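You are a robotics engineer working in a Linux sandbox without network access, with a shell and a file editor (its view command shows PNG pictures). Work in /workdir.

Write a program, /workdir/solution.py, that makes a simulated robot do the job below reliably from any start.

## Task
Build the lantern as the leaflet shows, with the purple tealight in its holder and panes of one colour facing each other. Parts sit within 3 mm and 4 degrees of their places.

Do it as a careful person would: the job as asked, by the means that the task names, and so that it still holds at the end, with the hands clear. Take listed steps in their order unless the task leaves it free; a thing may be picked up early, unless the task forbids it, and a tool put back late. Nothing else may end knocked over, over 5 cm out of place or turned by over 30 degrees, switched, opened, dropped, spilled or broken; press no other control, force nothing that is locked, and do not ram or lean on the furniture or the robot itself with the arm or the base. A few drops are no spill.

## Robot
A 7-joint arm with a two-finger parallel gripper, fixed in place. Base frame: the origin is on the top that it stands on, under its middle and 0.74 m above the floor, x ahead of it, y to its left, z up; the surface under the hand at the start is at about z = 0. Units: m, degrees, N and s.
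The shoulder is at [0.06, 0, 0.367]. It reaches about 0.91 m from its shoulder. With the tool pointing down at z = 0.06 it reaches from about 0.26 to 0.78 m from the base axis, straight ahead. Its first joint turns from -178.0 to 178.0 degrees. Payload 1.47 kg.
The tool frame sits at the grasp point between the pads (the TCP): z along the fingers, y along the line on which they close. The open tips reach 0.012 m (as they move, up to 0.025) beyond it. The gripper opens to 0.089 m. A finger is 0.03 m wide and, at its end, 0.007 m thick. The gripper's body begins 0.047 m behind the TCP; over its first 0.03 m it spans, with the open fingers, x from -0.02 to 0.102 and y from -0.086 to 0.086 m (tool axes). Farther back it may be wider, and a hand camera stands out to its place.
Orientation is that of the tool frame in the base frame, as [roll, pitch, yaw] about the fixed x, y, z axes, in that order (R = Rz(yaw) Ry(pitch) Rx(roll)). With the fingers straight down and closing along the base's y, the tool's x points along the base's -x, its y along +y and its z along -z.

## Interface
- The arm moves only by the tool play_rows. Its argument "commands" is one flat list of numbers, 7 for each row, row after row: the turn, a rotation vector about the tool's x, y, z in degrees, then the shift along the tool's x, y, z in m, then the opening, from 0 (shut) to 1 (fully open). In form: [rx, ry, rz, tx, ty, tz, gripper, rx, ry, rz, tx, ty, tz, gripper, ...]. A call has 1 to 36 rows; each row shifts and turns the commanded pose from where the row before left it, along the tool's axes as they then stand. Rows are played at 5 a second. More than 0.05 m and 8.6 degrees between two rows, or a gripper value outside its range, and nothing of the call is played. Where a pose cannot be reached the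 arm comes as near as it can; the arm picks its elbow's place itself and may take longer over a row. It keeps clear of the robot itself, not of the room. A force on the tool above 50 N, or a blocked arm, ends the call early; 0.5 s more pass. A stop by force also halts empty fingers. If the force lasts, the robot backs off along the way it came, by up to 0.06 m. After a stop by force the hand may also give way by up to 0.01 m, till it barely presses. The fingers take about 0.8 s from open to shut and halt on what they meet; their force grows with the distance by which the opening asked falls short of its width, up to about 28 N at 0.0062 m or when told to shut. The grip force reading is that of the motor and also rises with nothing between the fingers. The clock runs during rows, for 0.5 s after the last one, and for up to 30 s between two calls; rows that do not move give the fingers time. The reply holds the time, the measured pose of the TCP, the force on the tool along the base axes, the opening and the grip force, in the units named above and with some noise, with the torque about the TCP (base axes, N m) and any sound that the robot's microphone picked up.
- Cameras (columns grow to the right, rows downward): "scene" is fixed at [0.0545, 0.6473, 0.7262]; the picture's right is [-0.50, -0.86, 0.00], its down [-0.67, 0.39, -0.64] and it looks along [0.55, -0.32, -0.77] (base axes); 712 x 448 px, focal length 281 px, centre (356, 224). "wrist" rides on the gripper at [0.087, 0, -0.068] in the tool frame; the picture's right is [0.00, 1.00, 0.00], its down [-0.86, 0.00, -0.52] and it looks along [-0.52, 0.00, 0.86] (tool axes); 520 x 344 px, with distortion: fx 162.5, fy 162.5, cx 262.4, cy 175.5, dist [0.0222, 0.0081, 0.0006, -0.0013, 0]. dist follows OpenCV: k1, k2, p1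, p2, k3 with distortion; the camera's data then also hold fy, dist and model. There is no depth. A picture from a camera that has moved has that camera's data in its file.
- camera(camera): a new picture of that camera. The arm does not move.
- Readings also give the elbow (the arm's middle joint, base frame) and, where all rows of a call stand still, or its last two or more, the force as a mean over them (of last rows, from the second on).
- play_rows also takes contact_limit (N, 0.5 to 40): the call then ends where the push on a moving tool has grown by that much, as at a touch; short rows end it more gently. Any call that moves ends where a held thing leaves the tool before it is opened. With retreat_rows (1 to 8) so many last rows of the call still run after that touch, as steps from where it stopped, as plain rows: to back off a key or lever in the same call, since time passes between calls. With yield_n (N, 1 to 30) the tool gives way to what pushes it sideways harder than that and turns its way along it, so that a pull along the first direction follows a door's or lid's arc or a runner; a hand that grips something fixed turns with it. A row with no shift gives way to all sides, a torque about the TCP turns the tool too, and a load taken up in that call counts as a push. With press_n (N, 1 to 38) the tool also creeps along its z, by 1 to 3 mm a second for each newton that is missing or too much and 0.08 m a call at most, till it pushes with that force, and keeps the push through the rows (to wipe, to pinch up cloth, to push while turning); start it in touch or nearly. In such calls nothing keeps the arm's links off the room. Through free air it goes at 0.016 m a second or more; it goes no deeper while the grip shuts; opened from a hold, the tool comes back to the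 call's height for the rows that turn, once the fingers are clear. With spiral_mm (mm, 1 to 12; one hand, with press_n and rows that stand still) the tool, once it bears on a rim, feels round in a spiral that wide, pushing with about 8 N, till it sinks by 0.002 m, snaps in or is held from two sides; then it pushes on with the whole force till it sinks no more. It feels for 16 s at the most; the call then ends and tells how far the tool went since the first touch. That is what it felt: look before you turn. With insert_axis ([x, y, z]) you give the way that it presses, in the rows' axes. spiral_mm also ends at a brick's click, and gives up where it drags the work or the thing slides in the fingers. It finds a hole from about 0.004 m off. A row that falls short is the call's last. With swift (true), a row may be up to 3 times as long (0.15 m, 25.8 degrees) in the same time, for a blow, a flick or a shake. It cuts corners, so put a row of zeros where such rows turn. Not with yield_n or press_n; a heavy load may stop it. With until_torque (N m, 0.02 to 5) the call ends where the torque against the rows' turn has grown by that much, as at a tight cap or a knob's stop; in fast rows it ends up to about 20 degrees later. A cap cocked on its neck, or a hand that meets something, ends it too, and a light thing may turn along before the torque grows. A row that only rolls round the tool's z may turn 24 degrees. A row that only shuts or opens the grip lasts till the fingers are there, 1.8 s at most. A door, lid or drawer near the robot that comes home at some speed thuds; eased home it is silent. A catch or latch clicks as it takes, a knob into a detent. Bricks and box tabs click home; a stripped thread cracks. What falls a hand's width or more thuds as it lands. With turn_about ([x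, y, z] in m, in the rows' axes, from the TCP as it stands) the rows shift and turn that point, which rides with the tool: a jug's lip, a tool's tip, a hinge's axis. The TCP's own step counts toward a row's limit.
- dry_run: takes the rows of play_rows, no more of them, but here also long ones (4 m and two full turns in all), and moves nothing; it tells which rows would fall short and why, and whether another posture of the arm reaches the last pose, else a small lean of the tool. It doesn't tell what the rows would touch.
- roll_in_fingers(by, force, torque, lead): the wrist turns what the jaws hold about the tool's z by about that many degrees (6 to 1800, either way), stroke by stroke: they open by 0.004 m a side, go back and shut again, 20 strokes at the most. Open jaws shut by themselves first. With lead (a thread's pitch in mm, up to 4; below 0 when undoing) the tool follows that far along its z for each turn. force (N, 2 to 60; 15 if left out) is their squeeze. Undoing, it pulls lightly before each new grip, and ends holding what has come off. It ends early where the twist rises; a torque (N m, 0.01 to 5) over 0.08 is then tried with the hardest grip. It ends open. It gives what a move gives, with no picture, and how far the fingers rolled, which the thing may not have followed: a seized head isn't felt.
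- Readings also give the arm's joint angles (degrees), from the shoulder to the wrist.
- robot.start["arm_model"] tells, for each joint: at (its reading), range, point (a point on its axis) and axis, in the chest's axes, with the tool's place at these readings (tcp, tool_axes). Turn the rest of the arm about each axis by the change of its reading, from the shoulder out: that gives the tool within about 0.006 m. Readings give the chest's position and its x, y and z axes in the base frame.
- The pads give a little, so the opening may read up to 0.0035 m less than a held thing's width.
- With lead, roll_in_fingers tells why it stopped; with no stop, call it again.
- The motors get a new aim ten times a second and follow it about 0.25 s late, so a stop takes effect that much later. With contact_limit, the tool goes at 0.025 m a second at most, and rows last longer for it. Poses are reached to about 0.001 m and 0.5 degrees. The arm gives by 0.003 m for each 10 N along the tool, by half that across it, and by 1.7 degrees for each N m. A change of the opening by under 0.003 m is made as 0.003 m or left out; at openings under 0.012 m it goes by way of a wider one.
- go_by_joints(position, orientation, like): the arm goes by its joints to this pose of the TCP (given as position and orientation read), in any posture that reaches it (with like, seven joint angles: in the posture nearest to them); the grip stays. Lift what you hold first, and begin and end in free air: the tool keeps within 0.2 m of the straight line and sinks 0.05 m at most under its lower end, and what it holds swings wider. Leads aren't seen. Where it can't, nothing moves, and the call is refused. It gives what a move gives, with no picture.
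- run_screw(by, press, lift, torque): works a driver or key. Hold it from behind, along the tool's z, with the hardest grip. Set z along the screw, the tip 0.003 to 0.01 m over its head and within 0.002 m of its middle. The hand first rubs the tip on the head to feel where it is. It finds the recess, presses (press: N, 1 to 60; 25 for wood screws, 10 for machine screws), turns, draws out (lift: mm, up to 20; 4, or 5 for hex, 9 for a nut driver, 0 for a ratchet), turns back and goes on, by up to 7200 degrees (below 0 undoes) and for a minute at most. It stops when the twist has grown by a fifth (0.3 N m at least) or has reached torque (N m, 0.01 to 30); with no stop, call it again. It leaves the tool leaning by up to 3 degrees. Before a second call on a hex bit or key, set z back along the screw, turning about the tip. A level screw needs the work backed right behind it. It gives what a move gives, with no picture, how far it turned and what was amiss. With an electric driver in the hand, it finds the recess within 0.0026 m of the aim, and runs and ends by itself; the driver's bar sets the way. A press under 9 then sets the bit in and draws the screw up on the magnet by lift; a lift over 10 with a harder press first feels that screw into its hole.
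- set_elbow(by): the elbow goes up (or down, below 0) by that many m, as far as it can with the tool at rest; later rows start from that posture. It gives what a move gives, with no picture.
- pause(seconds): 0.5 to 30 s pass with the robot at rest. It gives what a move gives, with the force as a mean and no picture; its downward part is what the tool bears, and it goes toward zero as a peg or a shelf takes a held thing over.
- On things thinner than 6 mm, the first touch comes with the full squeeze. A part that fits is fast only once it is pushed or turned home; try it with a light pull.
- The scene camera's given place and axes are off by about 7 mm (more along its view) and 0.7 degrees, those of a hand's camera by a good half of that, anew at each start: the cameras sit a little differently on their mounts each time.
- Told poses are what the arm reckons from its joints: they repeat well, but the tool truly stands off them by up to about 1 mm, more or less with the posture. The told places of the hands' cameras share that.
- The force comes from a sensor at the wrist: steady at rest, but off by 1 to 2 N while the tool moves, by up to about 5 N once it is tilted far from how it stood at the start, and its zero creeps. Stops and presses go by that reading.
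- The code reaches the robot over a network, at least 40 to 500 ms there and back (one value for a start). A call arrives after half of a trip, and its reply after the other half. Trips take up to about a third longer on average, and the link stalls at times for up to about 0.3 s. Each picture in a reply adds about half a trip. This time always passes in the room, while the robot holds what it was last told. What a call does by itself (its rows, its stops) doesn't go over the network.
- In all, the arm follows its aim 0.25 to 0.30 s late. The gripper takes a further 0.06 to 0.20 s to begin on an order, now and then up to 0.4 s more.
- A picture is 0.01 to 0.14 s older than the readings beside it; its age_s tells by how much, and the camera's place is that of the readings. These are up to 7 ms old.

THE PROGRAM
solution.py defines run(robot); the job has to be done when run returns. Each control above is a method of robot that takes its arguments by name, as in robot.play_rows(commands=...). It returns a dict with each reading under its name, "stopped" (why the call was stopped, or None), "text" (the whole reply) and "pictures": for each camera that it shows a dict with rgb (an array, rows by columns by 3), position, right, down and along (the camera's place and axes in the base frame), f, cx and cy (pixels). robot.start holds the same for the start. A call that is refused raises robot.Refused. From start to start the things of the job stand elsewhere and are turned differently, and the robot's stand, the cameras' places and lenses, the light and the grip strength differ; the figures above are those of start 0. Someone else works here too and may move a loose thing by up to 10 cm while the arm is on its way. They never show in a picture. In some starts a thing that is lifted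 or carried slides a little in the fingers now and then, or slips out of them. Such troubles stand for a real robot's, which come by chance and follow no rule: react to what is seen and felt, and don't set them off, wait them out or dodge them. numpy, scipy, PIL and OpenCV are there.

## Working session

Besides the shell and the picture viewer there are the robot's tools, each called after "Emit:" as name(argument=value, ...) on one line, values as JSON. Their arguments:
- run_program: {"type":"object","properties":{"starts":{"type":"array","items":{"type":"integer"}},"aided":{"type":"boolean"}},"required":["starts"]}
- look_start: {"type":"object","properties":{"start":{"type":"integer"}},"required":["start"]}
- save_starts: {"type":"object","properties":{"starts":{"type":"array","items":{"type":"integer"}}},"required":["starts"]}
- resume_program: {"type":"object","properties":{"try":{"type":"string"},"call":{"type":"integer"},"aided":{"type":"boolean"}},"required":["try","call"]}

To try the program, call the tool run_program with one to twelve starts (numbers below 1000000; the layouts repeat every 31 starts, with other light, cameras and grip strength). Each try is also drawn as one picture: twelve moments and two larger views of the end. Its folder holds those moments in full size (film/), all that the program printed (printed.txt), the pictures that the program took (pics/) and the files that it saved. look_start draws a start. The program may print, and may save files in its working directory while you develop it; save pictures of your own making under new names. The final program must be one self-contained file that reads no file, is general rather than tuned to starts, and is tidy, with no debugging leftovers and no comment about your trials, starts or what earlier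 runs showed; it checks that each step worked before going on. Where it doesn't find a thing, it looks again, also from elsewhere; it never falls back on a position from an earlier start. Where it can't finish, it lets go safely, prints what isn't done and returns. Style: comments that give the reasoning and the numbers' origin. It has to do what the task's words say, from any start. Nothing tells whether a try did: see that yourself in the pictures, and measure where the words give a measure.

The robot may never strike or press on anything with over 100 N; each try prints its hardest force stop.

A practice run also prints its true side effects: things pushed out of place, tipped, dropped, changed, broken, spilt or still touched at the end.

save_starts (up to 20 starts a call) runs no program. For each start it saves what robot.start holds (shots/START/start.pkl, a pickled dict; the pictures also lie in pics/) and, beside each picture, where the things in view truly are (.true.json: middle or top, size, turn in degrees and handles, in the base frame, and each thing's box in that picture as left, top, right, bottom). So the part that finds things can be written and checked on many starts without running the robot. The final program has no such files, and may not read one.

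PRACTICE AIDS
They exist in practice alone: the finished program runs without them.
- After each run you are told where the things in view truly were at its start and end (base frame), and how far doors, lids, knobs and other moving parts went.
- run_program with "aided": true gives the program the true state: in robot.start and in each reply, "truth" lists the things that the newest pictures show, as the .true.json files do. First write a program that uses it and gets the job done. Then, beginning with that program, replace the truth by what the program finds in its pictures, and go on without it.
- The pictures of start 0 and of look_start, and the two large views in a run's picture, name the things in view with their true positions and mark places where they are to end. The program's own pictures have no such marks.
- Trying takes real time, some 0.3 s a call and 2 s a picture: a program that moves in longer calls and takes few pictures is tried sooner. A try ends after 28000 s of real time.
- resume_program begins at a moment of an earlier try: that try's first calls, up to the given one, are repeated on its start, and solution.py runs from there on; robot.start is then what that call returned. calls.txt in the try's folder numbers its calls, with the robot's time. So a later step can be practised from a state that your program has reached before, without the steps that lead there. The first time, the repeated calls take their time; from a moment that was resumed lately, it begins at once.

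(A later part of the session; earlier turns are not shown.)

```bash
cd /workdir && cat src/00*.py src/10_geometry.py src/20_arm.py
```

```text
import copy
import itertools
from collections import namedtuple

import cv2
import numpy as np
from scipy import ndimage
from scipy.spatial.transform import Rotation

MM = 0.001


class Trouble(Exception):
    """A step did not work; the message says what was seen or felt."""


# --------------------------------------------------------------------------
# Poses (4 x 4 matrices, metres and degrees) and boxes
# --------------------------------------------------------------------------

def shift(x=0.0, y=0.0, z=0.0):
    T = np.eye(4)
    T[:3, 3] = x, y, z
    return T


def turn(x=0.0, y=0.0, z=0.0):
    """The turn given by a rotation vector in degrees."""
    T = np.eye(4)
    T[:3, :3] = cv2.Rodrigues(np.radians(np.array([x, y, z], float)))[0]
    return T


def nudge(v):
    """A shift v[:3] and a turn v[3:] as one pose."""
    return shift(*v[:3]) @ turn(*v[3:6])


def inverse(T):
    return np.linalg.inv(T)


def apply(T, points):
    return np.asarray(points) @ T[:3, :3].T + T[:3, 3]


def rotvec(T):
    return Rotation.from_matrix(T[:3, :3]).as_rotvec(degrees=True)


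def wrap(angle, period=360.0):
    return (angle + period / 2) % period - period / 2


def unit(angle):
    return np.array([np.cos(np.radians(angle)), np.sin(np.radians(angle)), 0.0])


def bearing(v):
    return np.degrees(np.arctan2(v[1], v[0]))


def lean(T):
    """The angle between a pose's z axis and the vertical."""
    return np.degrees(np.arccos(np.clip(T[2, 2], -1, 1)))


def distance(A, B):
    return np.linalg.norm(A[:3, 3] - B[:3, 3])


def between(A, B, share):
    """The pose that lies this share of the way from A to B."""
    step = shift(*(share * (B - A)[:3, 3]))
    return step @ A @ turn(*(share * rotvec(inverse(A) @ B)))


def steps(A, B, step):
    """Poses from A to B, at most `step` and 6 degrees apart; the last one is B."""
    angle = np.linalg.norm(rotvec(inverse(A) @ B))
    count = int(max(distance(A, B) / step, angle / 6)) + 1
    return [between(A, B, (i + 1) / count) for i in range(count)]


def lattice(x, y, z):
    return np.stack(np.meshgrid(x, y, z, indexing="ij"), -1).reshape(-1, 3)


def hand_down(heading, pitch=0.0):
    """Fingers down with the camera toward `heading`; pitch swings them toward the camera."""
    return turn(z=heading) @ turn(x=180) @ turn(y=pitch)


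def box(x, y, z):
    """A box from its spans, as the matrix that maps the cube [-1, 1] onto it."""
    spans = np.array([x, y, z], float)
    return shift(*spans.mean(1)) @ np.diag([*np.ptp(spans, axis=1) / 2, 1.0])


def disc(radius, z):
    """Four boxes that together make the octagon round a disc."""
    side = radius * np.tan(np.pi / 8)
    return [turn(z=a) @ box((-radius, radius), (-side, side), z) for a in (0, 45, 90, 135)]


def clearance(boxes_a, boxes_b):
    """The least gap between two sets of boxes (separating axes; below 0 they overlap)."""
    A, B = np.asarray(boxes_a).reshape(-1, 4, 4), np.asarray(boxes_b).reshape(-1, 4, 4)
    apart = B[None, :, :3, 3] - A[:, None, :3, 3]
    reach = np.abs(A[:, None, :3, :3]).sum(3) + np.abs(B[None, :, :3, :3]).sum(3)
    i, j = np.nonzero((np.abs(apart) - reach).max(2) < 0.03)
    if len(i) == 0:
        return 0.03
    a, b = A[i, :3, :3].transpose(0, 2, 1), B[j, :3, :3].transpose(0, 2, 1)
    axes = np.concatenate([a, b, np.cross(a[:, :, None], b[:, None]).reshape(-1, 9, 3)], 1)
    axes = axes / (np.linalg.norm(axes, axis=2, keepdims=True) + 1e-15)
    width = np.abs(axes @ np.concatenate([a, b], 1).transpose(0, 2, 1)).sum(2)
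    gaps = np.abs(axes @ apart[i, j][:, :, None])[..., 0] - width
    return min(0.03, np.where(width > 1e-6, gaps, -1).max(1).min())


def corners(boxes):
    return np.vstack([apply(b, lattice((-1, 1), (-1, 1), (-1, 1))) for b in boxes])


def outside(points, boxes):
    """How far each point is outside the nearest of the boxes (below 0 inside)."""
    return np.min([((np.abs(apply(inverse(b), points)) - 1) * np.linalg.norm(b[:3, :3], axis=0)).max(1)
                   for b in boxes], 0)


def hidden(eye, points, boxes):
    """Which of the points lie behind one of the boxes, seen from `eye`."""
    if len(boxes) == 0:
        return np.zeros(len(points), bool)
    M = np.linalg.inv(np.asarray(boxes))
    start = (M[:, :3, :3] @ eye + M[:, :3, 3])[:, None]
    ray = (points - eye) @ M[:, :3, :3].transpose(0, 2, 1) + 1e-12
    t0, t1 = (-1 - start) / ray, (1 - start) / ray
    enter, leave = np.minimum(t0, t1).max(2), np.maximum(t0, t1).min(2)
    return ((enter < leave) & (enter > 0) & (enter < 0.985)).any(0)


# --------------------------------------------------------------------------
# The robot
# --------------------------------------------------------------------------

FULL_GAP, FINGER_WIDTH = 0.089, 0.03

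# The plate that carries the arm and the scene camera's pole, measured in the scene pictures.
PEDESTAL = [box((-0.145, 0.14), (-0.142, 0.22), (0.062, 0.102)),
            box((-0.01, 0.13), (-0.07, 0.07), (0.1, 0.45)),
            box((-0.15, -0.07), (0.12, 0.2), (0.1, 0.9))]


def fingertip(gap):
    """How far the tips reach beyond the TCP: they swing on 55 mm links, from 12 to 25 mm."""
    sideways = 0.0355 - (FULL_GAP - gap) / 2
    return np.sqrt(0.055 ** 2 - sideways ** 2) - 0.030


def hand_boxes(gap):
    """The hand's outline in the tool frame, from its data sheet and from side views of it."""
    tip, inner = fingertip(gap), gap / 2
    knuckle = 0.088 - 0.4 * (FULL_GAP - gap)
    finger = [box((-0.0155, 0.0155), (inner, inner + 0.007), (tip - 0.015, tip)),
              box((-0.017, 0.017), (inner, inner + 0.015), (tip - 0.05, tip - 0.015)),
              box((-0.018, 0.018), (inner, knuckle), (-0.095, tip - 0.046))]
    return np.array(finger + [turn(z=180) @ b for b in finger] + [
        box((-0.024, 0.024), (-0.053, 0.053), (-0.08, -0.047)),      # body, front
        box((-0.034, 0.034), (-0.053, 0.053), (-0.13, -0.08)),       # body, back
        box((-0.04, 0.04), (-0.055, 0.055), (-0.3, -0.13)),          # flange and wrist
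        box((-0.056, -0.03), (-0.017, 0.017), (-0.135, -0.078)),     # block behind the body
        box((0.03, 0.108), (-0.025, 0.025), (-0.135, -0.052))])      # camera and its strut


class Kinematics:
    """Joint angles for a tool pose, so that a move is known to be possible before it starts."""

    def __init__(self, start):
        model = start["arm_model"]
        self.at = np.array(model["at"])
        self.points = np.array(model["point"]) + start["chest position"]
        self.axes = np.array(model["axis"])
        self.limits = np.array(model["range"])
        self.tool = shift(*(np.array(model["tcp"]) + start["chest position"]))
        self.tool[:3, :3] = Rotation.from_matrix(np.transpose(model["tool_axes"])).as_matrix()
        self.shoulder = self.points[0]
        self.limits += 6.0, -6.0
        # The elbow is straight at 23 degrees, where the arm follows its rows badly; it has to
        # fold almost to its stop for things beside the pedestal.
        self.limits[3] = 44.0, self.limits[3, 1] + 4.0
        self.limits[1, 0] = -50.0       # farther back, the elbow nears the pole behind the arm

    def azimuth(self, point):
        return bearing(np.asarray(point) - self.shoulder)

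    def forward(self, joints):
        """The tool's pose and its Jacobian (per radian)."""
        turns = Rotation.from_rotvec(self.axes * np.radians(joints - self.at)[:, None]).as_matrix()
        R, p, points, axes = np.eye(3), np.zeros(3), [], []
        for point, axis, step in zip(self.points, self.axes, turns):
            points.append(R @ point + p)
            axes.append(R @ axis)
            R = R @ step
            p = points[-1] - R @ point
        T = shift(*p)
        T[:3, :3] = R
        T = T @ self.tool
        return T, np.vstack([np.cross(axes, T[:3, 3] - np.array(points)).T, np.transpose(axes)])

    def solve(self, T, seed=None):
        """Joint angles with the elbow up that keep clear of their limits, or None."""
        if seed is None:
            azimuth = self.azimuth(T[:3, 3] - 0.25 * T[:3, 2])
            seed = [azimuth, 10, 0, 115, 0, 55, wrap(azimuth - bearing(T[:3, 1]) - 90)]
        joints = np.array(seed, float)
        upright = np.array([0, 0, 1, 0, 1, 0, 0])     # joints 3 and 5 swing the elbow sideways
        for n in range(40):
            now, J = self.forward(joints)
            twist = cv2.Rodrigues(T[:3, :3] @ now[:3, :3].T)[0][:, 0]
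            error = np.r_[T[:3, 3] - now[:3, 3], 0.3 * twist]
            if np.linalg.norm(error) < 3e-4:
                break
            J[3:] *= 0.3
            pseudo = J.T @ np.linalg.inv(J @ J.T + 1e-4 * np.eye(6))
            wish = -0.5 * upright * np.radians(joints) * (n < 8)
            step = np.degrees(pseudo @ (error - J @ wish) + wish)
            joints += step * min(1.0, 25 / (np.abs(step).max() + 1e-9))
        else:
            return None
        joints[6] = wrap(joints[6])
        inside = (joints > self.limits[:, 0]).all() and (joints < self.limits[:, 1]).all()
        return joints if inside and abs(joints[2]) < 70 and abs(joints[4]) < 100 else None


class Arm:
    """Moves to absolute poses, by way of the robot's relative rows."""

    def __init__(self, robot):
        self.robot = robot
        self.kinematics = Kinematics(robot.start)
        self.reading = robot.start
        self.aim = self.pose
        self.opening = 1.0

    @property
    def pose(self):
        T = shift(*self.reading["position"])
        T[:3, :3] = Rotation.from_euler("xyz", self.reading["orientation"], degrees=True).as_matrix()
        return T

    @property
    def gap(self):
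        return self.reading["finger_gap"]

    @property
    def joints(self):
        return np.array(self.reading["joint angles"])

    def follow(self, poses, **options):
        """Plays one row for each pose. Returns why the robot stopped, or None."""
        rows = []
        for before, after in zip([self.aim] + poses, poses):
            step = inverse(before) @ after
            rows.append([*rotvec(step), *step[:3, 3], self.opening])
        for first in range(0, len(rows), 36):
            commands = [float(v) for row in rows[first:first + 36] for v in row]
            self.reading = self.robot.play_rows(commands=commands, **options)
            self.aim = poses[min(first + 36, len(rows)) - 1]
            stopped = self.reading["stopped"]
            if not stopped and "out of reach" in self.reading["text"]:
                stopped = "out of reach"
            if stopped:
                self.aim = self.pose
                return stopped
        return None

    def line(self, T, step=0.02, **options):
        return self.follow(steps(self.aim, T, step), **options)

    def swing(self, T, first, last):
        """Goes to T along the straight line between two sets of joint angles.

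        It goes in hops so short that the robot has no other way than the one that was checked.
        Rows may have left the arm in another posture; then it takes the first one in place.
        """
        hops = int(np.max(np.abs(last - first) / (45, 45, 45, 45, 45, 45, 120))) + 1
        for hop in range(int(np.abs(first - self.joints).max() < 20), hops + 1):
            like = first + (last - first) * hop / hops
            goal = T if hop == hops else self.kinematics.forward(like)[0]
            angles = Rotation.from_matrix(goal[:3, :3]).as_euler("xyz", degrees=True)
            self.reading = self.robot.go_by_joints(
                position=goal[:3, 3].tolist(), orientation=angles.tolist(), like=like.tolist())
            self.aim = self.pose if self.reading["stopped"] else goal
            if self.reading["stopped"]:
                return self.reading["stopped"]
        return None

    def stand_up(self):
        """Leaves the start posture, which may have the wrist at its stop and the elbow aside."""
        self.line(shift(z=0.35 - self.aim[2, 3]) @ self.aim)
        self.line(self.aim @ turn(z=-self.joints[6] / 2))
        if abs(self.joints[2]) > 15:
            self.reading = self.robot.set_elbow(by=0.3)
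            self.aim = self.pose

    def settle(self, T, point=(0, 0, 0), tolerance=0.35 * MM):
        """Nudges the tool until the readings put `point` of its frame over its place at T.

        The joints stick and then jump by about 0.5 mm, so only half of the error is taken out
        at a time.
        """
        for _ in range(8):
            error = apply(self.pose, point) - apply(T, point)
            if np.linalg.norm(error[:2]) < tolerance and abs(error[2]) < 2 * tolerance:
                break
            self.aim = between(T, self.pose, 0.5)
            self.line(T, step=0.004)

    def grip(self, gap):
        self.opening = float(np.clip(gap / FULL_GAP, 0, 1))
        return self.follow([self.aim] * 2)

cat: 'src/00*.py': No such file or directory
```

```bash
cd /workdir && cat src/30_view.py src/40_parts.py
```

```text
# --------------------------------------------------------------------------
# Pictures, and fitting a part's edges to them
# --------------------------------------------------------------------------

def camera_pose(picture):
    T = shift(*picture["position"])
    axes = np.column_stack([picture["right"], picture["down"], picture["along"]])
    T[:3, :3] = Rotation.from_matrix(axes).as_matrix()
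    return T


class View:
    """A picture, where it was taken from, and the boxes of the hand that stood in it."""

    def __init__(self, picture, tool, gap, mount_error):
        self.rgb = picture["rgb"].astype(np.float32)
        self.told = camera_pose(picture)
        self.tool = tool
        self.hand = tool @ hand_boxes(gap)[:-1]
        self.mount_error = mount_error      # shared by all views of one camera
        self.focal = np.array([picture["f"], picture.get("fy", picture["f"])])
        self.centre = np.array([picture["cx"], picture["cy"]])
        self.distortion = np.array(picture.get("dist", np.zeros(5)), float)

    @property
    def pose(self):
        return self.told @ nudge(self.mount_error)

    @property
    def eye(self):
        return self.pose[:3, 3]

    @property
    def pinhole(self):
        return np.vstack([np.c_[np.diag(self.focal), self.centre], (0, 0, 1)])

    def unhidden(self, boxes):
        """A picture without distortion that is 0 on the hand and on the boxes, and else 1."""
        rows, columns = self.rgb.shape[:2]
        pixels = lattice(np.arange(0.5, columns, 2), np.arange(0.5, rows, 2), 1.0)
        far = apply(self.pose, 2 * pixels @ inverse(self.pinhole).T)
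        shown = ~hidden(self.eye, far, [*self.hand, *boxes]).reshape(-1, (rows + 1) // 2).T
        return cv2.resize(shown.astype(np.float32), (columns, rows))

    def moved(self, tool):
        """The same camera with the hand at another pose, to tell what it would see from there."""
        other, step = copy.copy(self), tool @ inverse(self.tool)
        other.tool, other.told, other.hand = tool, step @ self.told, step @ self.hand
        return other

    def project(self, points):
        T = self.pose
        local = (np.asarray(points) - T[:3, 3]) @ T[:3, :3]
        depth = np.maximum(local[..., 2], 1e-3)
        x, y = local[..., 0] / depth, local[..., 1] / depth
        k1, k2, p1, p2, k3 = self.distortion
        r = np.minimum(x * x + y * y, 6.0)      # beyond the corners the lens model folds back
        radial = 1 + r * (k1 + r * (k2 + r * k3))
        bent = np.stack([x * radial + 2 * p1 * x * y + p2 * (r + 2 * x * x),
                         y * radial + 2 * p2 * x * y + p1 * (r + 2 * y * y)], -1)
        return bent * self.focal + self.centre

    def colours(self, points):
        pixels = self.project(points)
        return np.stack([ndimage.map_coordinates(self.rgb[..., c], [pixels[..., 1], pixels[..., 0]],
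                                                 order=1) for c in range(3)], -1)

    def sees(self, points, boxes=()):
        """Which points are in the picture and behind neither the hand nor the boxes."""
        pixels = self.project(points)
        inside = ((pixels > 4) & (pixels < np.array(self.rgb.shape[1::-1]) - 5)).all(1)
        inside &= (points - self.eye) @ self.pose[:3, 2] > 0.01
        return inside & ~hidden(self.eye, points, [*self.hand, *boxes])


def box_edges(body, eye, spacing, keep=0.9):
    """Points on the edges of a box that show from `eye`: rows of [point, tangent, outward].

    `outward` points off the box along its outline, and is zero on a crease between two faces.
    """
    local = apply(inverse(body), eye)
    half = np.linalg.norm(body[:3, :3], axis=0)
    axes = body[:3, :3] / half
    rows = []
    for along in range(3):
        i, j = (along + 1) % 3, (along + 2) % 3
        count = max(2, int(2 * keep * half[along] / spacing))
        spots = np.linspace(-1, 1, count + 1) * min(keep, 1 - MM / half[along])
        for si, sj in itertools.product((-1, 1), repeat=2):
            front_i, front_j = si * local[i] > 1, sj * local[j] > 1
            if not (front_i or front_j):
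                continue
            points = np.zeros((count + 1, 3))
            points[:, along], points[:, i], points[:, j] = spots, si, sj
            outward = sj * axes[:, j] * (not front_j) + si * axes[:, i] * (not front_i)
            rows.append(np.c_[apply(body, points), np.tile([*axes[:, along], *outward], (count + 1, 1))])
    return np.vstack(rows)


def ring_edges(radius, z, eye=None, side=0, count=36, outward=1.0):
    """Points on a circle, all of it or its half toward (side 1) or away from (side -1) `eye`."""
    angle = np.linspace(0, 2 * np.pi, count, endpoint=False)
    radial = np.c_[np.cos(angle), np.sin(angle), 0 * angle]
    rows = np.c_[radius * radial + (0, 0, z), np.cross((0, 0, 1), radial), outward * radial]
    return rows[side * (radial @ eye - radius) > 0.02] if side else rows


def find_edges(view, T, rows, tone, reach):
    """Looks across each model edge, `reach` pixels either way, for the edge in the picture.

    Returns the pixels found, the directions looked along, and a weight (0 where none is).
    `tone` is a mix of red, green and blue that is higher on the part than beside it.
    """
    world = apply(T, rows[:, :3])
    pixels = view.project(world)
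    along, outward = (view.project(world + 1e-4 * rows[:, k:k + 3] @ T[:3, :3].T) - pixels
                      for k in (3, 6))
    normal = along[:, ::-1] * (1, -1) / (np.linalg.norm(along, axis=1, keepdims=True) + 1e-12)
    normal *= np.where((normal * outward).sum(1) < 0, -1, 1)[:, None]
    offsets = np.arange(-reach - 0.75, reach + 0.8, 0.25)
    grid = (pixels[:, None] + offsets[:, None] * normal[:, None]).astype(np.float32)
    profile = cv2.remap(view.rgb, grid[..., 0], grid[..., 1], cv2.INTER_CUBIC)
    drop, offsets = profile[:, :-4] - profile[:, 4:], offsets[2:-2]
    strength = np.linalg.norm(drop, axis=2)
    if tone is not None:
        outline = rows[:, 6:].any(1)
        strength[outline] = drop[outline] @ np.array(tone) / np.linalg.norm(tone)
    before, middle, after = strength[:, :-2], strength[:, 1:-1], strength[:, 2:]
    # Grain gives steps of about 3 grey levels a pixel; a real edge has 5 or more.
    peaks = np.where((middle >= before) & (middle > after) & (middle > 5), middle, 0)
    best = np.argmax(np.sqrt(peaks) * np.exp(-0.5 * (offsets[1:-1] / reach) ** 2), 1)
    a, b, c, peak = (v[np.arange(len(rows)), best] for v in (before, middle, after, peaks))
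    offset = offsets[1:-1][best] + 0.125 * np.clip((a - c) / np.minimum(a - 2 * b + c, -1e-6), -1, 1)
    return pixels + offset[:, None] * normal, normal, np.minimum(peak / 15, 1)


def solve_robustly(residuals, x, spread, scale):
    """A few Gauss-Newton steps with Cauchy weights, and a pull toward x = 0 by `spread`."""
    for _ in range(3):
        errors, weights = residuals(x)
        J = np.column_stack([(residuals(x + d)[0] - errors) * 100 for d in np.diag(spread) / 100])
        weights = weights / (1 + (errors / scale) ** 2)
        H = J.T @ (J * weights[:, None]) + np.eye(len(x))
        x = x - spread * np.linalg.solve(H, J.T @ (weights * errors) + x / spread)
    return x


def fit(kind, guess, views, spread, others=(), reaches=(5, 3, 2, 1.5), pivot=None,
        mount_spread=None):
    """Fits a part's pose to its edges in the views; returns it and the share of edges found.

    `spread` tells how far the guess may be off along and about the axes of `pivot` (m and
    degrees; the part's middle if left out), `others` are boxes that may hide it. With `mount_spread`, the error of the
    camera's told place is fitted too, and kept.
    """
    spread = np.r_[spread, mount_spread] if mount_spread else np.array(spread, float)
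    pivot = guess @ shift(z=kind.middle) if pivot is None else pivot
    mount_error, on_pivot = views[0].mount_error, inverse(pivot) @ guess
    x = np.r_[np.zeros(6), mount_error][:len(spread)]

    def placed(x):
        if mount_spread:
            mount_error[:] = x[6:]
        return pivot @ nudge(x) @ on_pivot

    def residuals(x):
        T = placed(x)
        errors = [((view.project(apply(T, points)) - pixels) * normal).sum(1)
                  for view, points, pixels, normal, _ in found]
        return np.concatenate(errors), np.concatenate([f[4] for f in found])

    for reach in reaches:
        T, found = placed(x), []
        for view in views:
            rows = kind.edges(apply(inverse(T), view.eye))
            rows = rows[view.sees(apply(T, rows[:, :3]), others)]
            if len(rows):
                found.append((view, rows[:, :3], *find_edges(view, T, rows, kind.tone, reach)))
        if sum(len(f[1]) for f in found) < 12:
            return guess, 0.0
        x = solve_robustly(residuals, x, spread, reach / 4)
    errors, weights = residuals(x)
    return placed(x), float(np.mean((np.abs(errors) < 0.7) & (weights > 0)))


# --------------------------------------------------------------------------
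# The kit. Sizes were measured in close-ups; each part's origin is the middle of its underside.
# --------------------------------------------------------------------------

DARK = (-1.0, -1.0, -1.0)
CORNER = 0.046          # the posts stand this far from the lantern's middle, both ways
QUARTERS = (0, 90, 180, 270)
ALL_ROUND = range(0, 360, 15)
SLIGHT = (0, 10, -10, 20, -20, 30, -30)
STEEP = (*SLIGHT, 40, 50, 60)       # the other way, the camera meets the table at 35 degrees

# The tool's pose in a part's frame, what the jaws close on, their gap going in, and a cost.
Grip = namedtuple("Grip", "pose width opening cost")


def grips(places, width, pitches, spare=0.010, cost=0.0):
    """Grips with the jaws along y of each place, and the fingers' lowest corner level with it.

    The more the hand is pitched, the nearer that corner comes to the place, so that the pads
    cover the part as far down as they do with an upright hand.
    """
    found = []
    for place, pitch in itertools.product(places, pitches):
        corner = np.copysign(FINGER_WIDTH / 2, pitch)
        aside = corner * max(0.0, 1 - abs(pitch) / 45) ** 2
        pose = place @ shift(x=-aside) @ hand_down(0, pitch) @ shift(corner, 0, -fingertip(width))
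        found.append(Grip(pose, width, min(FULL_GAP, width + 2 * spare), cost + abs(pitch) / 10))
    return found


def turned(angles, pose=np.eye(4)):
    return [turn(z=angle) @ pose for angle in angles]


def outline_edges(body, eye, spacing):
    rows = box_edges(body, eye, spacing)
    return rows[rows[:, 6:].any(1)]


class Kind:
    """What is known of one sort of thing.

    boxes     its outline, for finding it and for keeping clear of it
    material  its colour; `tone` is a mix of red, green and blue that is higher on it than round it
    tilts     the angles about its x at which it may lie; `yaws` and `levels` give the rest
    spread    how far a pose found by colour may be off, along and about its own axes
    alike     the turns about its z that leave it the same; `flip` does so end over end
    footing   the piece of rack that holds it while it stands
    entry     how far it goes into its seat from the first touch
    """
    count, tone, footing, flip, alike = 1, None, None, None, (0,)
    tilts, yaws, levels = (0,), (0,), (0, 0.01, 0.022)
    spread = (0.006, 0.006, 0.006, 10, 10, 6)

    @property
    def middle(self):
        return self.height / 2

    def tilted(self, x=0.0, y=0.0):
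        """A turn about its middle."""
        return shift(z=self.middle) @ turn(x, y) @ shift(z=-self.middle)

    def resting(self, tilt, yaw=0.0):
        """Its pose with its middle over the origin and its lowest corner at z = 0."""
        T = turn(z=yaw) @ self.tilted(tilt)
        return shift(z=-corners(T @ np.array(self.boxes))[:, 2].min()) @ T


class Leaflet(Kind):
    """A card that faces its own -y and leans back on a stand."""
    name, height, material, tone = "leaflet", 0.265, "paper", (1.0, 0, 0)
    boxes = [shift(y=-0.07) @ turn(x=-28) @ box((-0.21, 0.21), (0, 0.006), (0, 0.3))]
    footing = box((-0.21, 0.21), (-0.06, 0.125), (0, 0.012))
    yaws, levels, spread = range(-130, -49, 4), (0,), (0.02, 0.02, 0.0005, 0.1, 0.1, 6)

    def edges(self, eye):
        return outline_edges(self.boxes[0], eye, 0.015)


class Board(Kind):
    name, count, height, material, tone = "board", 2, 0.009, "pine", (1.0, 0, -1.0)
    boxes = [box((-0.11, 0.11), (-0.13, 0.13), (0, 0.009))]
    yaws, levels, spread = range(0, 180, 5), (0,), (0.02, 0.02, 0.0002, 0.05, 0.05, 5)

    def edges(self, eye):
        return outline_edges(self.boxes[0], eye, 0.012)


class Base(Kind):
    name, height, material, tone = "base", 0.026, "slate", DARK
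    boxes = [box((-0.063, 0.063), (-0.063, 0.063), (0.004, 0.026))]     # it stands on 4 mm feet
    yaws, levels, spread = range(0, 90, 6), (0.004,), (0.01, 0.01, 0.0002, 0.05, 0.05, 5)

    def edges(self, eye):
        return box_edges(self.boxes[0], eye, 0.006)


class Lantern(Base):
    """The room that the whole lantern takes, to aim the camera at."""
    name, height = "lantern", 0.14
    boxes = [box((-0.063, 0.063), (-0.063, 0.063), (0, 0.14))]


class Disc(Kind):
    """A round part. Upside down, it is stood on its rim first, and turned on from there."""
    alike, tilts, yaws = ALL_ROUND, (0, 90), range(0, 180, 20)

    def __init__(self, diameter, tips):
        self.boxes = disc(diameter / 2, (0, self.height))
        upside_down = shift(z=self.height - 0.003) @ turn(x=180)
        self.grips = (grips(turned(ALL_ROUND, shift(z=tips)), diameter, STEEP)
                      + grips(turned(ALL_ROUND, upside_down), diameter, STEEP))


class Holder(Disc):
    name, height, entry, material, tone = "holder", 0.014, 0.004, "brass", (0.35, 0.35, -1.0)

    def edges(self, eye):
        rim = ring_edges(0.023, self.height, count=48)
        far_rim = rim[rim[:, 6:] @ eye < 0.023]
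        return np.vstack([far_rim, ring_edges(0.023, 0, eye, 1, count=48),
                          ring_edges(0.0195, 0.006, eye, -1, outward=0)])


class Tealight(Disc):
    name, height, entry, material, tone = "tealight", 0.015, 0.008, "purple", (0.3, -1.0, 0.7)

    def edges(self, eye):
        return ring_edges(0.0185, self.height)


class Post(Kind):
    """Its grooves face its own -x and -y."""
    name, count, height, entry, material, tone = "post", 4, 0.13, 0.016, "walnut", DARK
    boxes = [box((-0.008, 0.008), (-0.008, 0.008), (0, 0.13))]
    footing = box((-0.016, 0.016), (-0.016, 0.016), (-0.01, 0.015))
    flip = shift(z=0.13) @ turn(*180 * unit(45))
    tilts, yaws = (0, 30, 60, 90), range(0, 360, 8)
    lying = turned((0, 180), shift(z=-0.006))
    grips = (grips(turned(QUARTERS, shift(z=0.1)), 0.016, SLIGHT)
             + grips([side @ way for side, way in itertools.product(
                 turned(QUARTERS, shift(z=0.105) @ turn(y=90)), lying)], 0.016, STEEP, cost=2))

    def edges(self, eye):
        return outline_edges(self.boxes[0], eye, 0.003)


class Pane(Kind):
    """Taken by its faces, or by its long edges where it has fallen flat."""
    count, height, entry, alike = 2, 0.105, 0.114, (0, 180)
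    boxes = [box((-0.042, 0.042), (-0.0015, 0.0015), (0, 0.105))]
    footing = box((-0.047, 0.047), (-0.009, 0.009), (-0.01, 0.018))
    flip = shift(z=0.105) @ turn(y=180)
    tilts, yaws = (0, 30, 60, 90), range(0, 360, 8)
    lying = turned((90, 270), shift(z=-0.0015))
    grips = (grips(turned(alike, shift(z=0.08)), 0.003, SLIGHT)
             + grips([face @ way for face, way in itertools.product(
                 turned(alike, shift(z=0.088) @ turn(x=90)), lying)], 0.084, (*SLIGHT, 40), cost=9))

    def __init__(self, colour, tone):
        self.name, self.material, self.tone = colour + " pane", colour, tone

    def edges(self, eye):
        return outline_edges(self.boxes[0], eye, 0.004)


class Frame(Kind):
    """Wider than the jaws, so it is taken by a wall, with one finger in its round hole."""
    name, height, entry, material, tone = "top frame", 0.011, 0.009, "walnut", DARK
    slab = box((-0.062, 0.062), (-0.062, 0.062), (0, 0.011))
    boxes = turned(QUARTERS, box((-0.062, 0.062), (0.028, 0.062), (0, 0.011)))
    alike, yaws, levels = QUARTERS, range(0, 90, 6), (0, 0.012, 0.024, 0.135)
    grips = grips([wall @ way for wall, way in itertools.product(
        turned(QUARTERS, shift(0, 0.043, 0.001)), turned((0, 180)))], 0.038, SLIGHT, spare=0.005)

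    def edges(self, eye):
        return np.vstack([box_edges(self.slab, eye, 0.006), ring_edges(0.028, 0.011, outward=0)])


class Cap(Kind):
    name, height, entry, material = "cap", 0.045, 0.007, "copper"
    boxes = disc(0.038, (0, 0.024)) + disc(0.009, (0.024, 0.045))
    alike, levels = ALL_ROUND, (0, 0.01, 0.022, 0.137)
    grips = grips(turned(ALL_ROUND, shift(z=0.029)), 0.02, STEEP)

    def edges(self, eye):
        return np.vstack([ring_edges(0.038, 0.008), ring_edges(0.009, 0.045, count=16)])


LEAFLET, BOARD, BASE, LANTERN = Leaflet(), Board(), Base(), Lantern()
# The fingertips stay 1 mm above the rim of the recess that each disc goes into.
HOLDER, TEALIGHT = Holder(0.046, tips=0.005), Tealight(0.038, tips=0.008)
POST, FRAME, CAP = Post(), Frame(), Cap()
ORANGE, GREEN = Pane("orange", (0.4, 0.0, -1.0)), Pane("green", (-1.0, 0.2, 0.0))


class Part:
    """One thing, where it was last seen."""

    def __init__(self, kind, pose):
        self.kind, self.pose = kind, pose

    @property
    def boxes(self):
        return list(self.pose @ np.array(self.kind.boxes))

    @property
    def footing(self):
        standing = self.kind.footing is not None and lean(self.pose) < 6
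        return [self.pose @ self.kind.footing] if standing else []

    @property
    def middle(self):
        return apply(self.pose, (0, 0, self.kind.middle))


def opaque(parts):
    """The boxes that hide what is behind them; panes are seen through."""
    return [b for part in parts if not isinstance(part.kind, (Pane, Board)) for b in part.boxes]


def face_grooves(pose, views, others):
    """Turns a post's pose by quarters so that its -x and -y are the faces with the dark stripe.

    Also returns how clear that is: the stripe's depth on the less clear pair of faces.
    """
    along = np.linspace(0.03, 0.115, 12)
    stripes = np.zeros((4, 2))
    for view, (face, angle) in itertools.product(views, enumerate(QUARTERS)):
        T = pose @ turn(z=angle)
        eye = apply(inverse(T), view.eye)
        square_on = eye[0] / np.hypot(*eye[:2])
        middle, left, right = (apply(T, lattice(0.008, y, along)) for y in (0, -0.005, 0.005))
        seen = view.sees(middle, others)
        if square_on > 0.4 and seen.any():
            middle, left, right = (view.colours(p[seen]).sum(1) for p in (middle, left, right))
            darker = np.median(1 - middle / np.minimum(left, right).clip(1))
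            stripes[face] += np.array([darker, 1]) * seen.sum() * square_on ** 2
    # One of two opposite faces has a groove; it reads 30 to 60 % darker, a plain face 0 %.
    grooved = (stripes[:, 0] - 0.12 * stripes[:, 1]) / (stripes[:, 1] + 2)
    score = [grooved[(k + 2) % 4] + grooved[(k + 3) % 4] - grooved[k] - grooved[(k + 1) % 4]
             for k in range(4)]
    return pose @ turn(z=90 * np.argmax(score)), np.abs(grooved[:2] - grooved[2:]).min()
```

```bash
cd /workdir && cat src/50_find.py src/60_cell.py
```

```text
# --------------------------------------------------------------------------
# Finding things by their colours
# --------------------------------------------------------------------------

TABLE_SIZE = 0.80, 1.20     # measured in the scene pictures


def tints(view):
    """log(red / green), log(blue / green) and log(green): light and shade change only the last."""
    red, green, blue = np.log(cv2.GaussianBlur(view.rgb, (0, 0), 0.7) + 6).transpose(2, 0, 1)
    return np.dstack([red - green, blue - green, green])


def tints_at(view, points):
    return tints(view)[tuple(view.project(points).round().astype(int).T[::-1])]


def table_tint(samples):
    """The table's pale green is the least red of the bright colours under the hand."""
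    bright = samples[samples[:, 2] > np.median(samples[:, 2])]
    return np.median(bright[bright[:, 0] <= np.percentile(bright[:, 0], 30)], 0)


def find_table(views, hand):
    """The table top's pose: x points away from the robot and y along the table."""
    cell, count = 0.01, 280
    ticks = (np.arange(count) - count / 2) * cell
    points = np.stack(np.meshgrid(ticks, ticks, [0.0]), -1).reshape(-1, 3)
    votes = np.zeros(len(points), np.float32)
    for view in views:
        seen = view.sees(points, PEDESTAL)
        samples = tints_at(view, points[seen])
        near = np.linalg.norm(points[seen, :2] - hand[:2, 3], axis=1) < 0.35
        off = np.abs(samples - table_tint(samples[near]))
        # Other colours count little against it, since things stand on the table too.
        votes[seen] += np.where((off < (0.05, 0.06, 0.7)).all(1), 1, -0.15)
    fits = []
    for angle in np.arange(-135, 45):
        M = cv2.getRotationMatrix2D((count / 2, count / 2), float(angle), 1)
        turned = cv2.warpAffine(votes.reshape(count, count), M, (count, count))
        covered = cv2.blur(turned, tuple(round(side / cell) for side in TABLE_SIZE))
        _, score, _, middle = cv2.minMaxLoc(covered)
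        fits.append((score, angle, *ticks[list(middle)] - cell / 2))
    _, angle, x, y = max(fits)
    return turn(z=angle) @ shift(x, y) @ turn(z=180 * (x < 0))


# The middle and the spread of each material's tints, less the table's in the same picture.
MATERIALS = {"table": ((0.00, 0.00, -0.1), (0.02, 0.02, 0.4)),
             "wall": ((0.10, -0.01, -0.9), (0.035, 0.035, 0.5)),
             "pine": ((0.21, -0.22, -0.15), (0.05, 0.05, 0.3)),
             "red": ((0.95, 0.00, -1.0), (0.15, 0.06, 0.4)),
             "paper": ((0.08, 0.00, 0.15), (0.03, 0.03, 0.25)),
             "slate": ((0.05, 0.07, -0.5), (0.02, 0.02, 0.3)),
             "brass": ((0.30, -0.85, -0.4), (0.11, 0.22, 0.5)),
             "purple": ((0.30, 0.36, -0.25), (0.08, 0.1, 0.3)),
             "walnut": ((0.36, -0.22, -0.95), (0.06, 0.08, 0.35)),
             "copper": ((0.54, -0.25, -0.9), (0.08, 0.08, 0.5)),
             "orange": ((0.43, -0.50, -0.55), (0.1, 0.13, 0.3)),
             "green": ((-0.12, -0.38, -0.55), (0.15, 0.09, 0.35))}
CELL = 0.004


def material_shares(view, table):
    """For each material, a picture of how likely each pixel is to show it."""
    points = apply(table, lattice(np.arange(-0.39, 0.4, 0.02), np.arange(-0.59, 0.6, 0.02), 0.0))
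    tint = tints(view) - table_tint(tints_at(view, points[view.sees(points, PEDESTAL)]))
    odds = np.array([np.exp(-0.5 * (((tint - middle) / spread) ** 2).sum(2))
                     for middle, spread in MATERIALS.values()], np.float32)
    return dict(zip(MATERIALS, odds / (odds.sum(0) + 0.003)))


def template(kind):
    """Points in a part, weighted up, and points in a shell round it, weighted down."""
    ends = corners(kind.boxes)
    margin = 0.012 if np.ptp(ends[:, 0]) > 0.2 else 0.006
    low, high = ends.min(0) - 2 * margin, ends.max(0) + 2 * margin
    points = np.random.default_rng(0).uniform(low, high, (5000, 3))
    gap = outside(points, kind.boxes)
    inner, outer = points[gap < -MM][:60], points[(gap > margin) & (gap < 2 * margin)][:80]
    weights = np.r_[np.full(len(inner), 1 / len(inner)), np.full(len(outer), -1 / len(outer))]
    return np.vstack([inner, outer]), weights


class Volume:
    """The space over the table: for each cell, the share of views that show a material there."""

    def __init__(self, views, table, materials, screens):
        self.views, self.screens = views, screens
        self.corner = table @ shift(-TABLE_SIZE[0] / 2, -TABLE_SIZE[1] / 2)
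        size = [round(side / CELL) for side in (*TABLE_SIZE, 0.28)]
        sums = np.zeros((*size[::-1], len(materials) + 1), np.float32)
        for view in views:
            shares, shown = material_shares(view, table), view.unhidden(screens)
            picture = np.dstack([shares[material] for material in materials] + [shown])
            picture = cv2.undistort(picture, view.pinhole, view.distortion) * shown[..., None]
            for level, layer in enumerate(sums):
                plane = inverse(view.pose) @ self.corner @ shift(z=level * CELL)
                M = view.pinhole @ plane[:3, [0, 1, 3]] * (CELL, CELL, 1)
                layer += cv2.warpPerspective(picture, M, size[:2],
                                             flags=cv2.INTER_LINEAR | cv2.WARP_INVERSE_MAP)
        # The extra view in the divisor makes a cell count for less where few views see it.
        self.shares = {m: sums[..., i] / (sums[..., -1] + 1) for i, m in enumerate(materials)}

    def candidates(self, kind, tilt):
        """Parts at this tilt with much of their colour inside and little round them, best first."""
        points, weights = template(kind)
        rows, columns = self.shares[kind.material].shape[1:]
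        pad = 70        # cells; more than the leaflet's half diagonal
        padded = np.pad(self.shares[kind.material], pad, mode="edge")
        stances = [shift(z=level) @ kind.resting(tilt, yaw)
                   for yaw, level in itertools.product(kind.yaws, kind.levels)]
        scores = np.zeros((len(stances), rows, columns), np.float32)
        for stance, score in zip(stances, scores):
            cells = np.round(apply(stance, points) / CELL).astype(int) + pad
            for weight, (x, y, z) in zip(weights, cells):
                cv2.scaleAdd(padded[z, y:y + rows, x:x + columns], weight, score, score)
        best = scores.max(0)
        peaks = np.argwhere((best == ndimage.maximum_filter(best, 7)) & (best > 0.05))
        for y, x in sorted(map(tuple, peaks), key=lambda peak: -best[peak]):
            stance = stances[scores[:, y, x].argmax()]
            yield best[y, x], Part(kind, self.corner @ shift(x * CELL, y * CELL) @ stance)

    def sharpen(self, part, screens):
        """Fits a candidate to its edges and returns the share found.

        Colour tells least about the height, so a few heights are tried.
        """
        kind, fits = part.kind, []
        reaches = (20, 12, 8, 5, 3) if kind is LEAFLET else (5, 3, 2, 1.5)
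        for z in (0, -0.011, 0.011) if len(kind.levels) > 1 else (0,):
            guess = Part(kind, shift(z=z) @ part.pose)
            if corners(guess.boxes)[:, 2].min() > -0.006:
                hiding = screens + (guess.footing if kind is not LEAFLET else [])
                fits.append(fit(kind, guess.pose, self.views, kind.spread, hiding, reaches))
        part.pose, share = max(fits, key=lambda found: found[1])
        return share

    def find(self, kind, count, known):
        """Parts of a kind that don't run into the known ones or each other, the surest first."""
        points, weights = template(kind)

        def free(part, others):
            taken = [b for other in others if other.kind is not BOARD for b in other.boxes]
            core = apply(part.pose, points[weights > 0])
            return not taken or np.mean(outside(core, taken) < 0.003) < 0.35

        rated, found = [], []
        for tilt in kind.tilts:
            rough = (pair for pair in self.candidates(kind, tilt) if free(pair[1], known))
            for score, part in itertools.islice(rough, count + 3):
                rated.append((score * self.sharpen(part, self.screens + opaque(known)), part))
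        for rating, part in sorted(rated, key=lambda pair: -pair[0]):
            if free(part, known + found + ([] if kind is not BOARD else [])):
                part.rating = rating
                found.append(part)
        return found


# --------------------------------------------------------------------------
# Moving and looking among the things on the table
# --------------------------------------------------------------------------

TABLE = box((-2, 2), (-2, 2), (-0.1, 0))
# A wall runs along the table's back, with a shelf 0.72 m up, and racks stand at both its ends.
ROOM = np.array([box((0.38, 0.6), (-0.8, 0.8), (0, 1)), box((-0.6, 0.6), (-0.8, 0.8), (0.71, 1)),
                 box((-0.6, 0.6), (0.62, 0.8), (0, 1)), box((-0.6, 0.6), (-0.8, -0.62), (0, 1))])
FINGERS = [0, 1, 3, 4]                              # the fingers' ends among the hand's boxes


class Cell:
    """The robot, and what it knows of the things round it."""

    def __init__(self, robot):
        self.robot, self.arm = robot, Arm(robot)
        self.kinematics = self.arm.kinematics
        self.mount_error = np.zeros(6)
        self.view = View(robot.start["pictures"]["wrist"], self.arm.pose, FULL_GAP, self.mount_error)
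        scene = View(robot.start["pictures"]["scene"], self.arm.pose, FULL_GAP, np.zeros(6))
        self.table = find_table([scene, self.view], self.arm.pose)
        self.fixtures = list(PEDESTAL)
        # Things that have not been found may be this tall: at first, the leaflet's 0.265 m.
        self.clutter = box((-2, 2), (-2, 2), (-0.1, 0.28))
        self.loose, self.built = [], []     # the first of the built parts is the base
        self.held = self.grip = None        # the part in the fingers; the tool's pose in its frame

    def obstacles(self, but=None):
        parts = [p for p in self.loose + self.built if p is not but]
        return np.array([TABLE, *self.table @ ROOM, *self.fixtures, *(b for p in parts for b in p.boxes)])

    def screens(self, but=None):
        """The boxes that hide what is behind them; panes are seen through."""
        parts = [p for p in self.loose + self.built if p is not but and not isinstance(p.kind, Pane)]
        return [*self.fixtures, *(b for p in parts for b in p.boxes)]

    def picture(self):
        picture = self.robot.camera(camera="wrist")["pictures"]["wrist"]
        self.view = View(picture, self.arm.pose, self.arm.gap, self.mount_error)
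        return self.view

    def outline(self):
        """The boxes that ride with the tool."""
        hand = hand_boxes(self.arm.gap)
        return np.concatenate([hand, inverse(self.grip) @ self.held.kind.boxes]) if self.held else hand

    def climbs(self, T, height):
        """Ways from T up to a height: straight, or toward the easy middle of the arm's reach."""
        rise = shift(z=max(0.0, height - T[2, 3]))
        outward = (T[:3, 3] - self.kinematics.shoulder) * (1, 1, 0)
        radius = np.linalg.norm(outward)
        ease = shift(*outward * (np.clip(radius, 0.32, 0.58) / radius - 1))
        return [T, rise @ T], [T, ease @ rise @ T], [T, ease @ T, ease @ rise @ T]

    def find_way(self, goal):
        """The lowest clear way to the goal: up in lines, across by the joints, down in lines."""
        outline, obstacles = self.outline(), self.obstacles()

        def climb(T, height):
            # A tight end is allowed, as long as the way does not make it tighter.
            margin = min(0.012, clearance(T @ outline, obstacles) - 0.002)
            for way in self.climbs(T, height):
                poses = [P for A, B in zip(way, way[1:]) for P in steps(A, B, 0.012)]
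                if (all(self.kinematics.solve(P) is not None for P in poses[::-5])
                        and all(clearance(P @ outline, obstacles) > margin for P in poses)):
                    return way
            return None

        for height in np.arange(0.12, 0.41, 0.035):
            up = climb(self.arm.aim, height)
            down = up and climb(goal, height)
            if not down:
                continue
            first, last = self.kinematics.solve(up[-1]), self.kinematics.solve(down[-1])
            across = (self.kinematics.forward(joints)[0] @ outline for joints in
                      np.linspace(first, last, int(np.abs(last - first).max() / 1.5) + 2))
            if all(clearance(boxes, [*obstacles, self.clutter]) > 0.02 for boxes in across):
                return up[1:], (first, last), down[::-1]
        return None

    def travel(self, goal):
        """Goes to the goal; returns False, with nothing moved, if there is no clear way."""
        way = self.find_way(goal)
        if way is None:
            return False
        up, joints, down = way
        self.move(*up)
        self.check(self.arm.swing(down[0], *joints))
        self.move(*down[1:])
        return True

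    def move(self, *poses):
        for T in poses:
            if not np.allclose(T, self.arm.aim):
                self.check(self.arm.line(T))

    def check(self, stopped):
        if stopped:
            raise Trouble(f"the arm stopped on its way: {stopped}")

    def look_at(self, part, side):
        """Takes a picture of a part from about `side` degrees round from straight beyond it.

        Near 45 degrees from above, a round part's outline tells the most about its lean.
        """
        azimuth = self.kinematics.azimuth(part.middle)
        camera = (inverse(self.view.tool) @ self.view.told)[:3, 3]
        obstacles, screens, options = [*self.obstacles(), self.clutter], self.screens(part), []
        for far, slant, aside, twist, outward in itertools.product(
                (0.17, 0.21, 0.26, 0.32), (45, 30), (0, 25, -25), (0, 45, -45), (0, 25)):
            toward = unit(azimuth + side + aside)
            eye = part.middle + far * (np.sin(np.radians(slant)) * toward
                                       + (0, 0, np.cos(np.radians(slant))))
            T = turn(*-outward * unit(azimuth + 90)) @ hand_down(azimuth + side + aside + twist)
            T[:3, 3] = eye - T[:3, :3] @ camera
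            if clearance(T @ hand_boxes(self.arm.gap), obstacles) > 0.022:
                points = apply(part.pose, part.kind.edges(apply(inverse(part.pose), eye))[::3, :3])
                unseen = 1 - self.view.moved(T).sees(points, screens).mean()
                cost = 12 * far - slant / 20 + abs(aside) / 30 + abs(twist) / 90 + outward / 30
                options.append((cost + 6 * unseen, T))
        for _, T in sorted(options, key=lambda option: option[0]):
            if self.kinematics.solve(T) is not None and self.travel(T):
                return self.picture()
        return None

    def look_round(self, part, sides):
        self.arm.grip(FULL_GAP) if self.arm.opening < 1 else None
        if wrap(bearing(self.arm.aim[:3, 0]) - self.kinematics.azimuth(self.arm.aim[:3, 3])) > 0:
            sides = sides[::-1]         # begin on the side that the camera is on
        views = [view for view in (self.look_at(part, side) for side in sides) if view]
        if not views:
            raise Trouble(f"there is no room to look at the {part.kind.name}")
        return views

    def look_over_table(self, stagger=0.0):
        """Pictures of the whole table top, from an outer and an inner ring above it."""
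        ahead, views = bearing(self.table[:3, 0]), []
        outer = [(angle, 0.56, 0, 3) for angle in (-15, 17, 49, 81)]
        inner = [(angle, 0.38, 155, 8) for angle in (75, 45, 15, -15)]
        for angle, farthest, twist, pitch in outer + inner:
            azimuth = ahead + angle + stagger
            for radius in np.arange(farthest, 0.3, -0.03):
                place = self.kinematics.shoulder * (1, 1, 0) + radius * unit(azimuth) + (0, 0, 0.35)
                T = shift(*place) @ hand_down(azimuth + twist, pitch)
                if clearance(T @ self.outline(), self.table @ ROOM) > 0.025 and self.travel(T):
                    views.append(self.picture())
                    break
        return views

    def strain(self, T, gap, obstacles):
        """How awkward it is to work at a pose; infinite where the hand or the arm can't."""
        hand = T @ hand_boxes(gap)
        fingers = clearance(hand[FINGERS], obstacles)
        body = clearance(np.delete(hand, FINGERS, 0), obstacles)
        if fingers < 0.0005 or body < 0.005:
            return np.inf
        joints = self.kinematics.solve(T)
        if joints is None or self.kinematics.solve(shift(z=0.04) @ T, joints) is None:
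            return np.inf
        return (max(0.0, 0.01 - fingers) * 200 + (0.03 - body) * 100 + (joints[6] / 130) ** 2
                + max(0.0, 70 - joints[3]) / 10 + max(0.0, joints[3] - 174) / 4)
```

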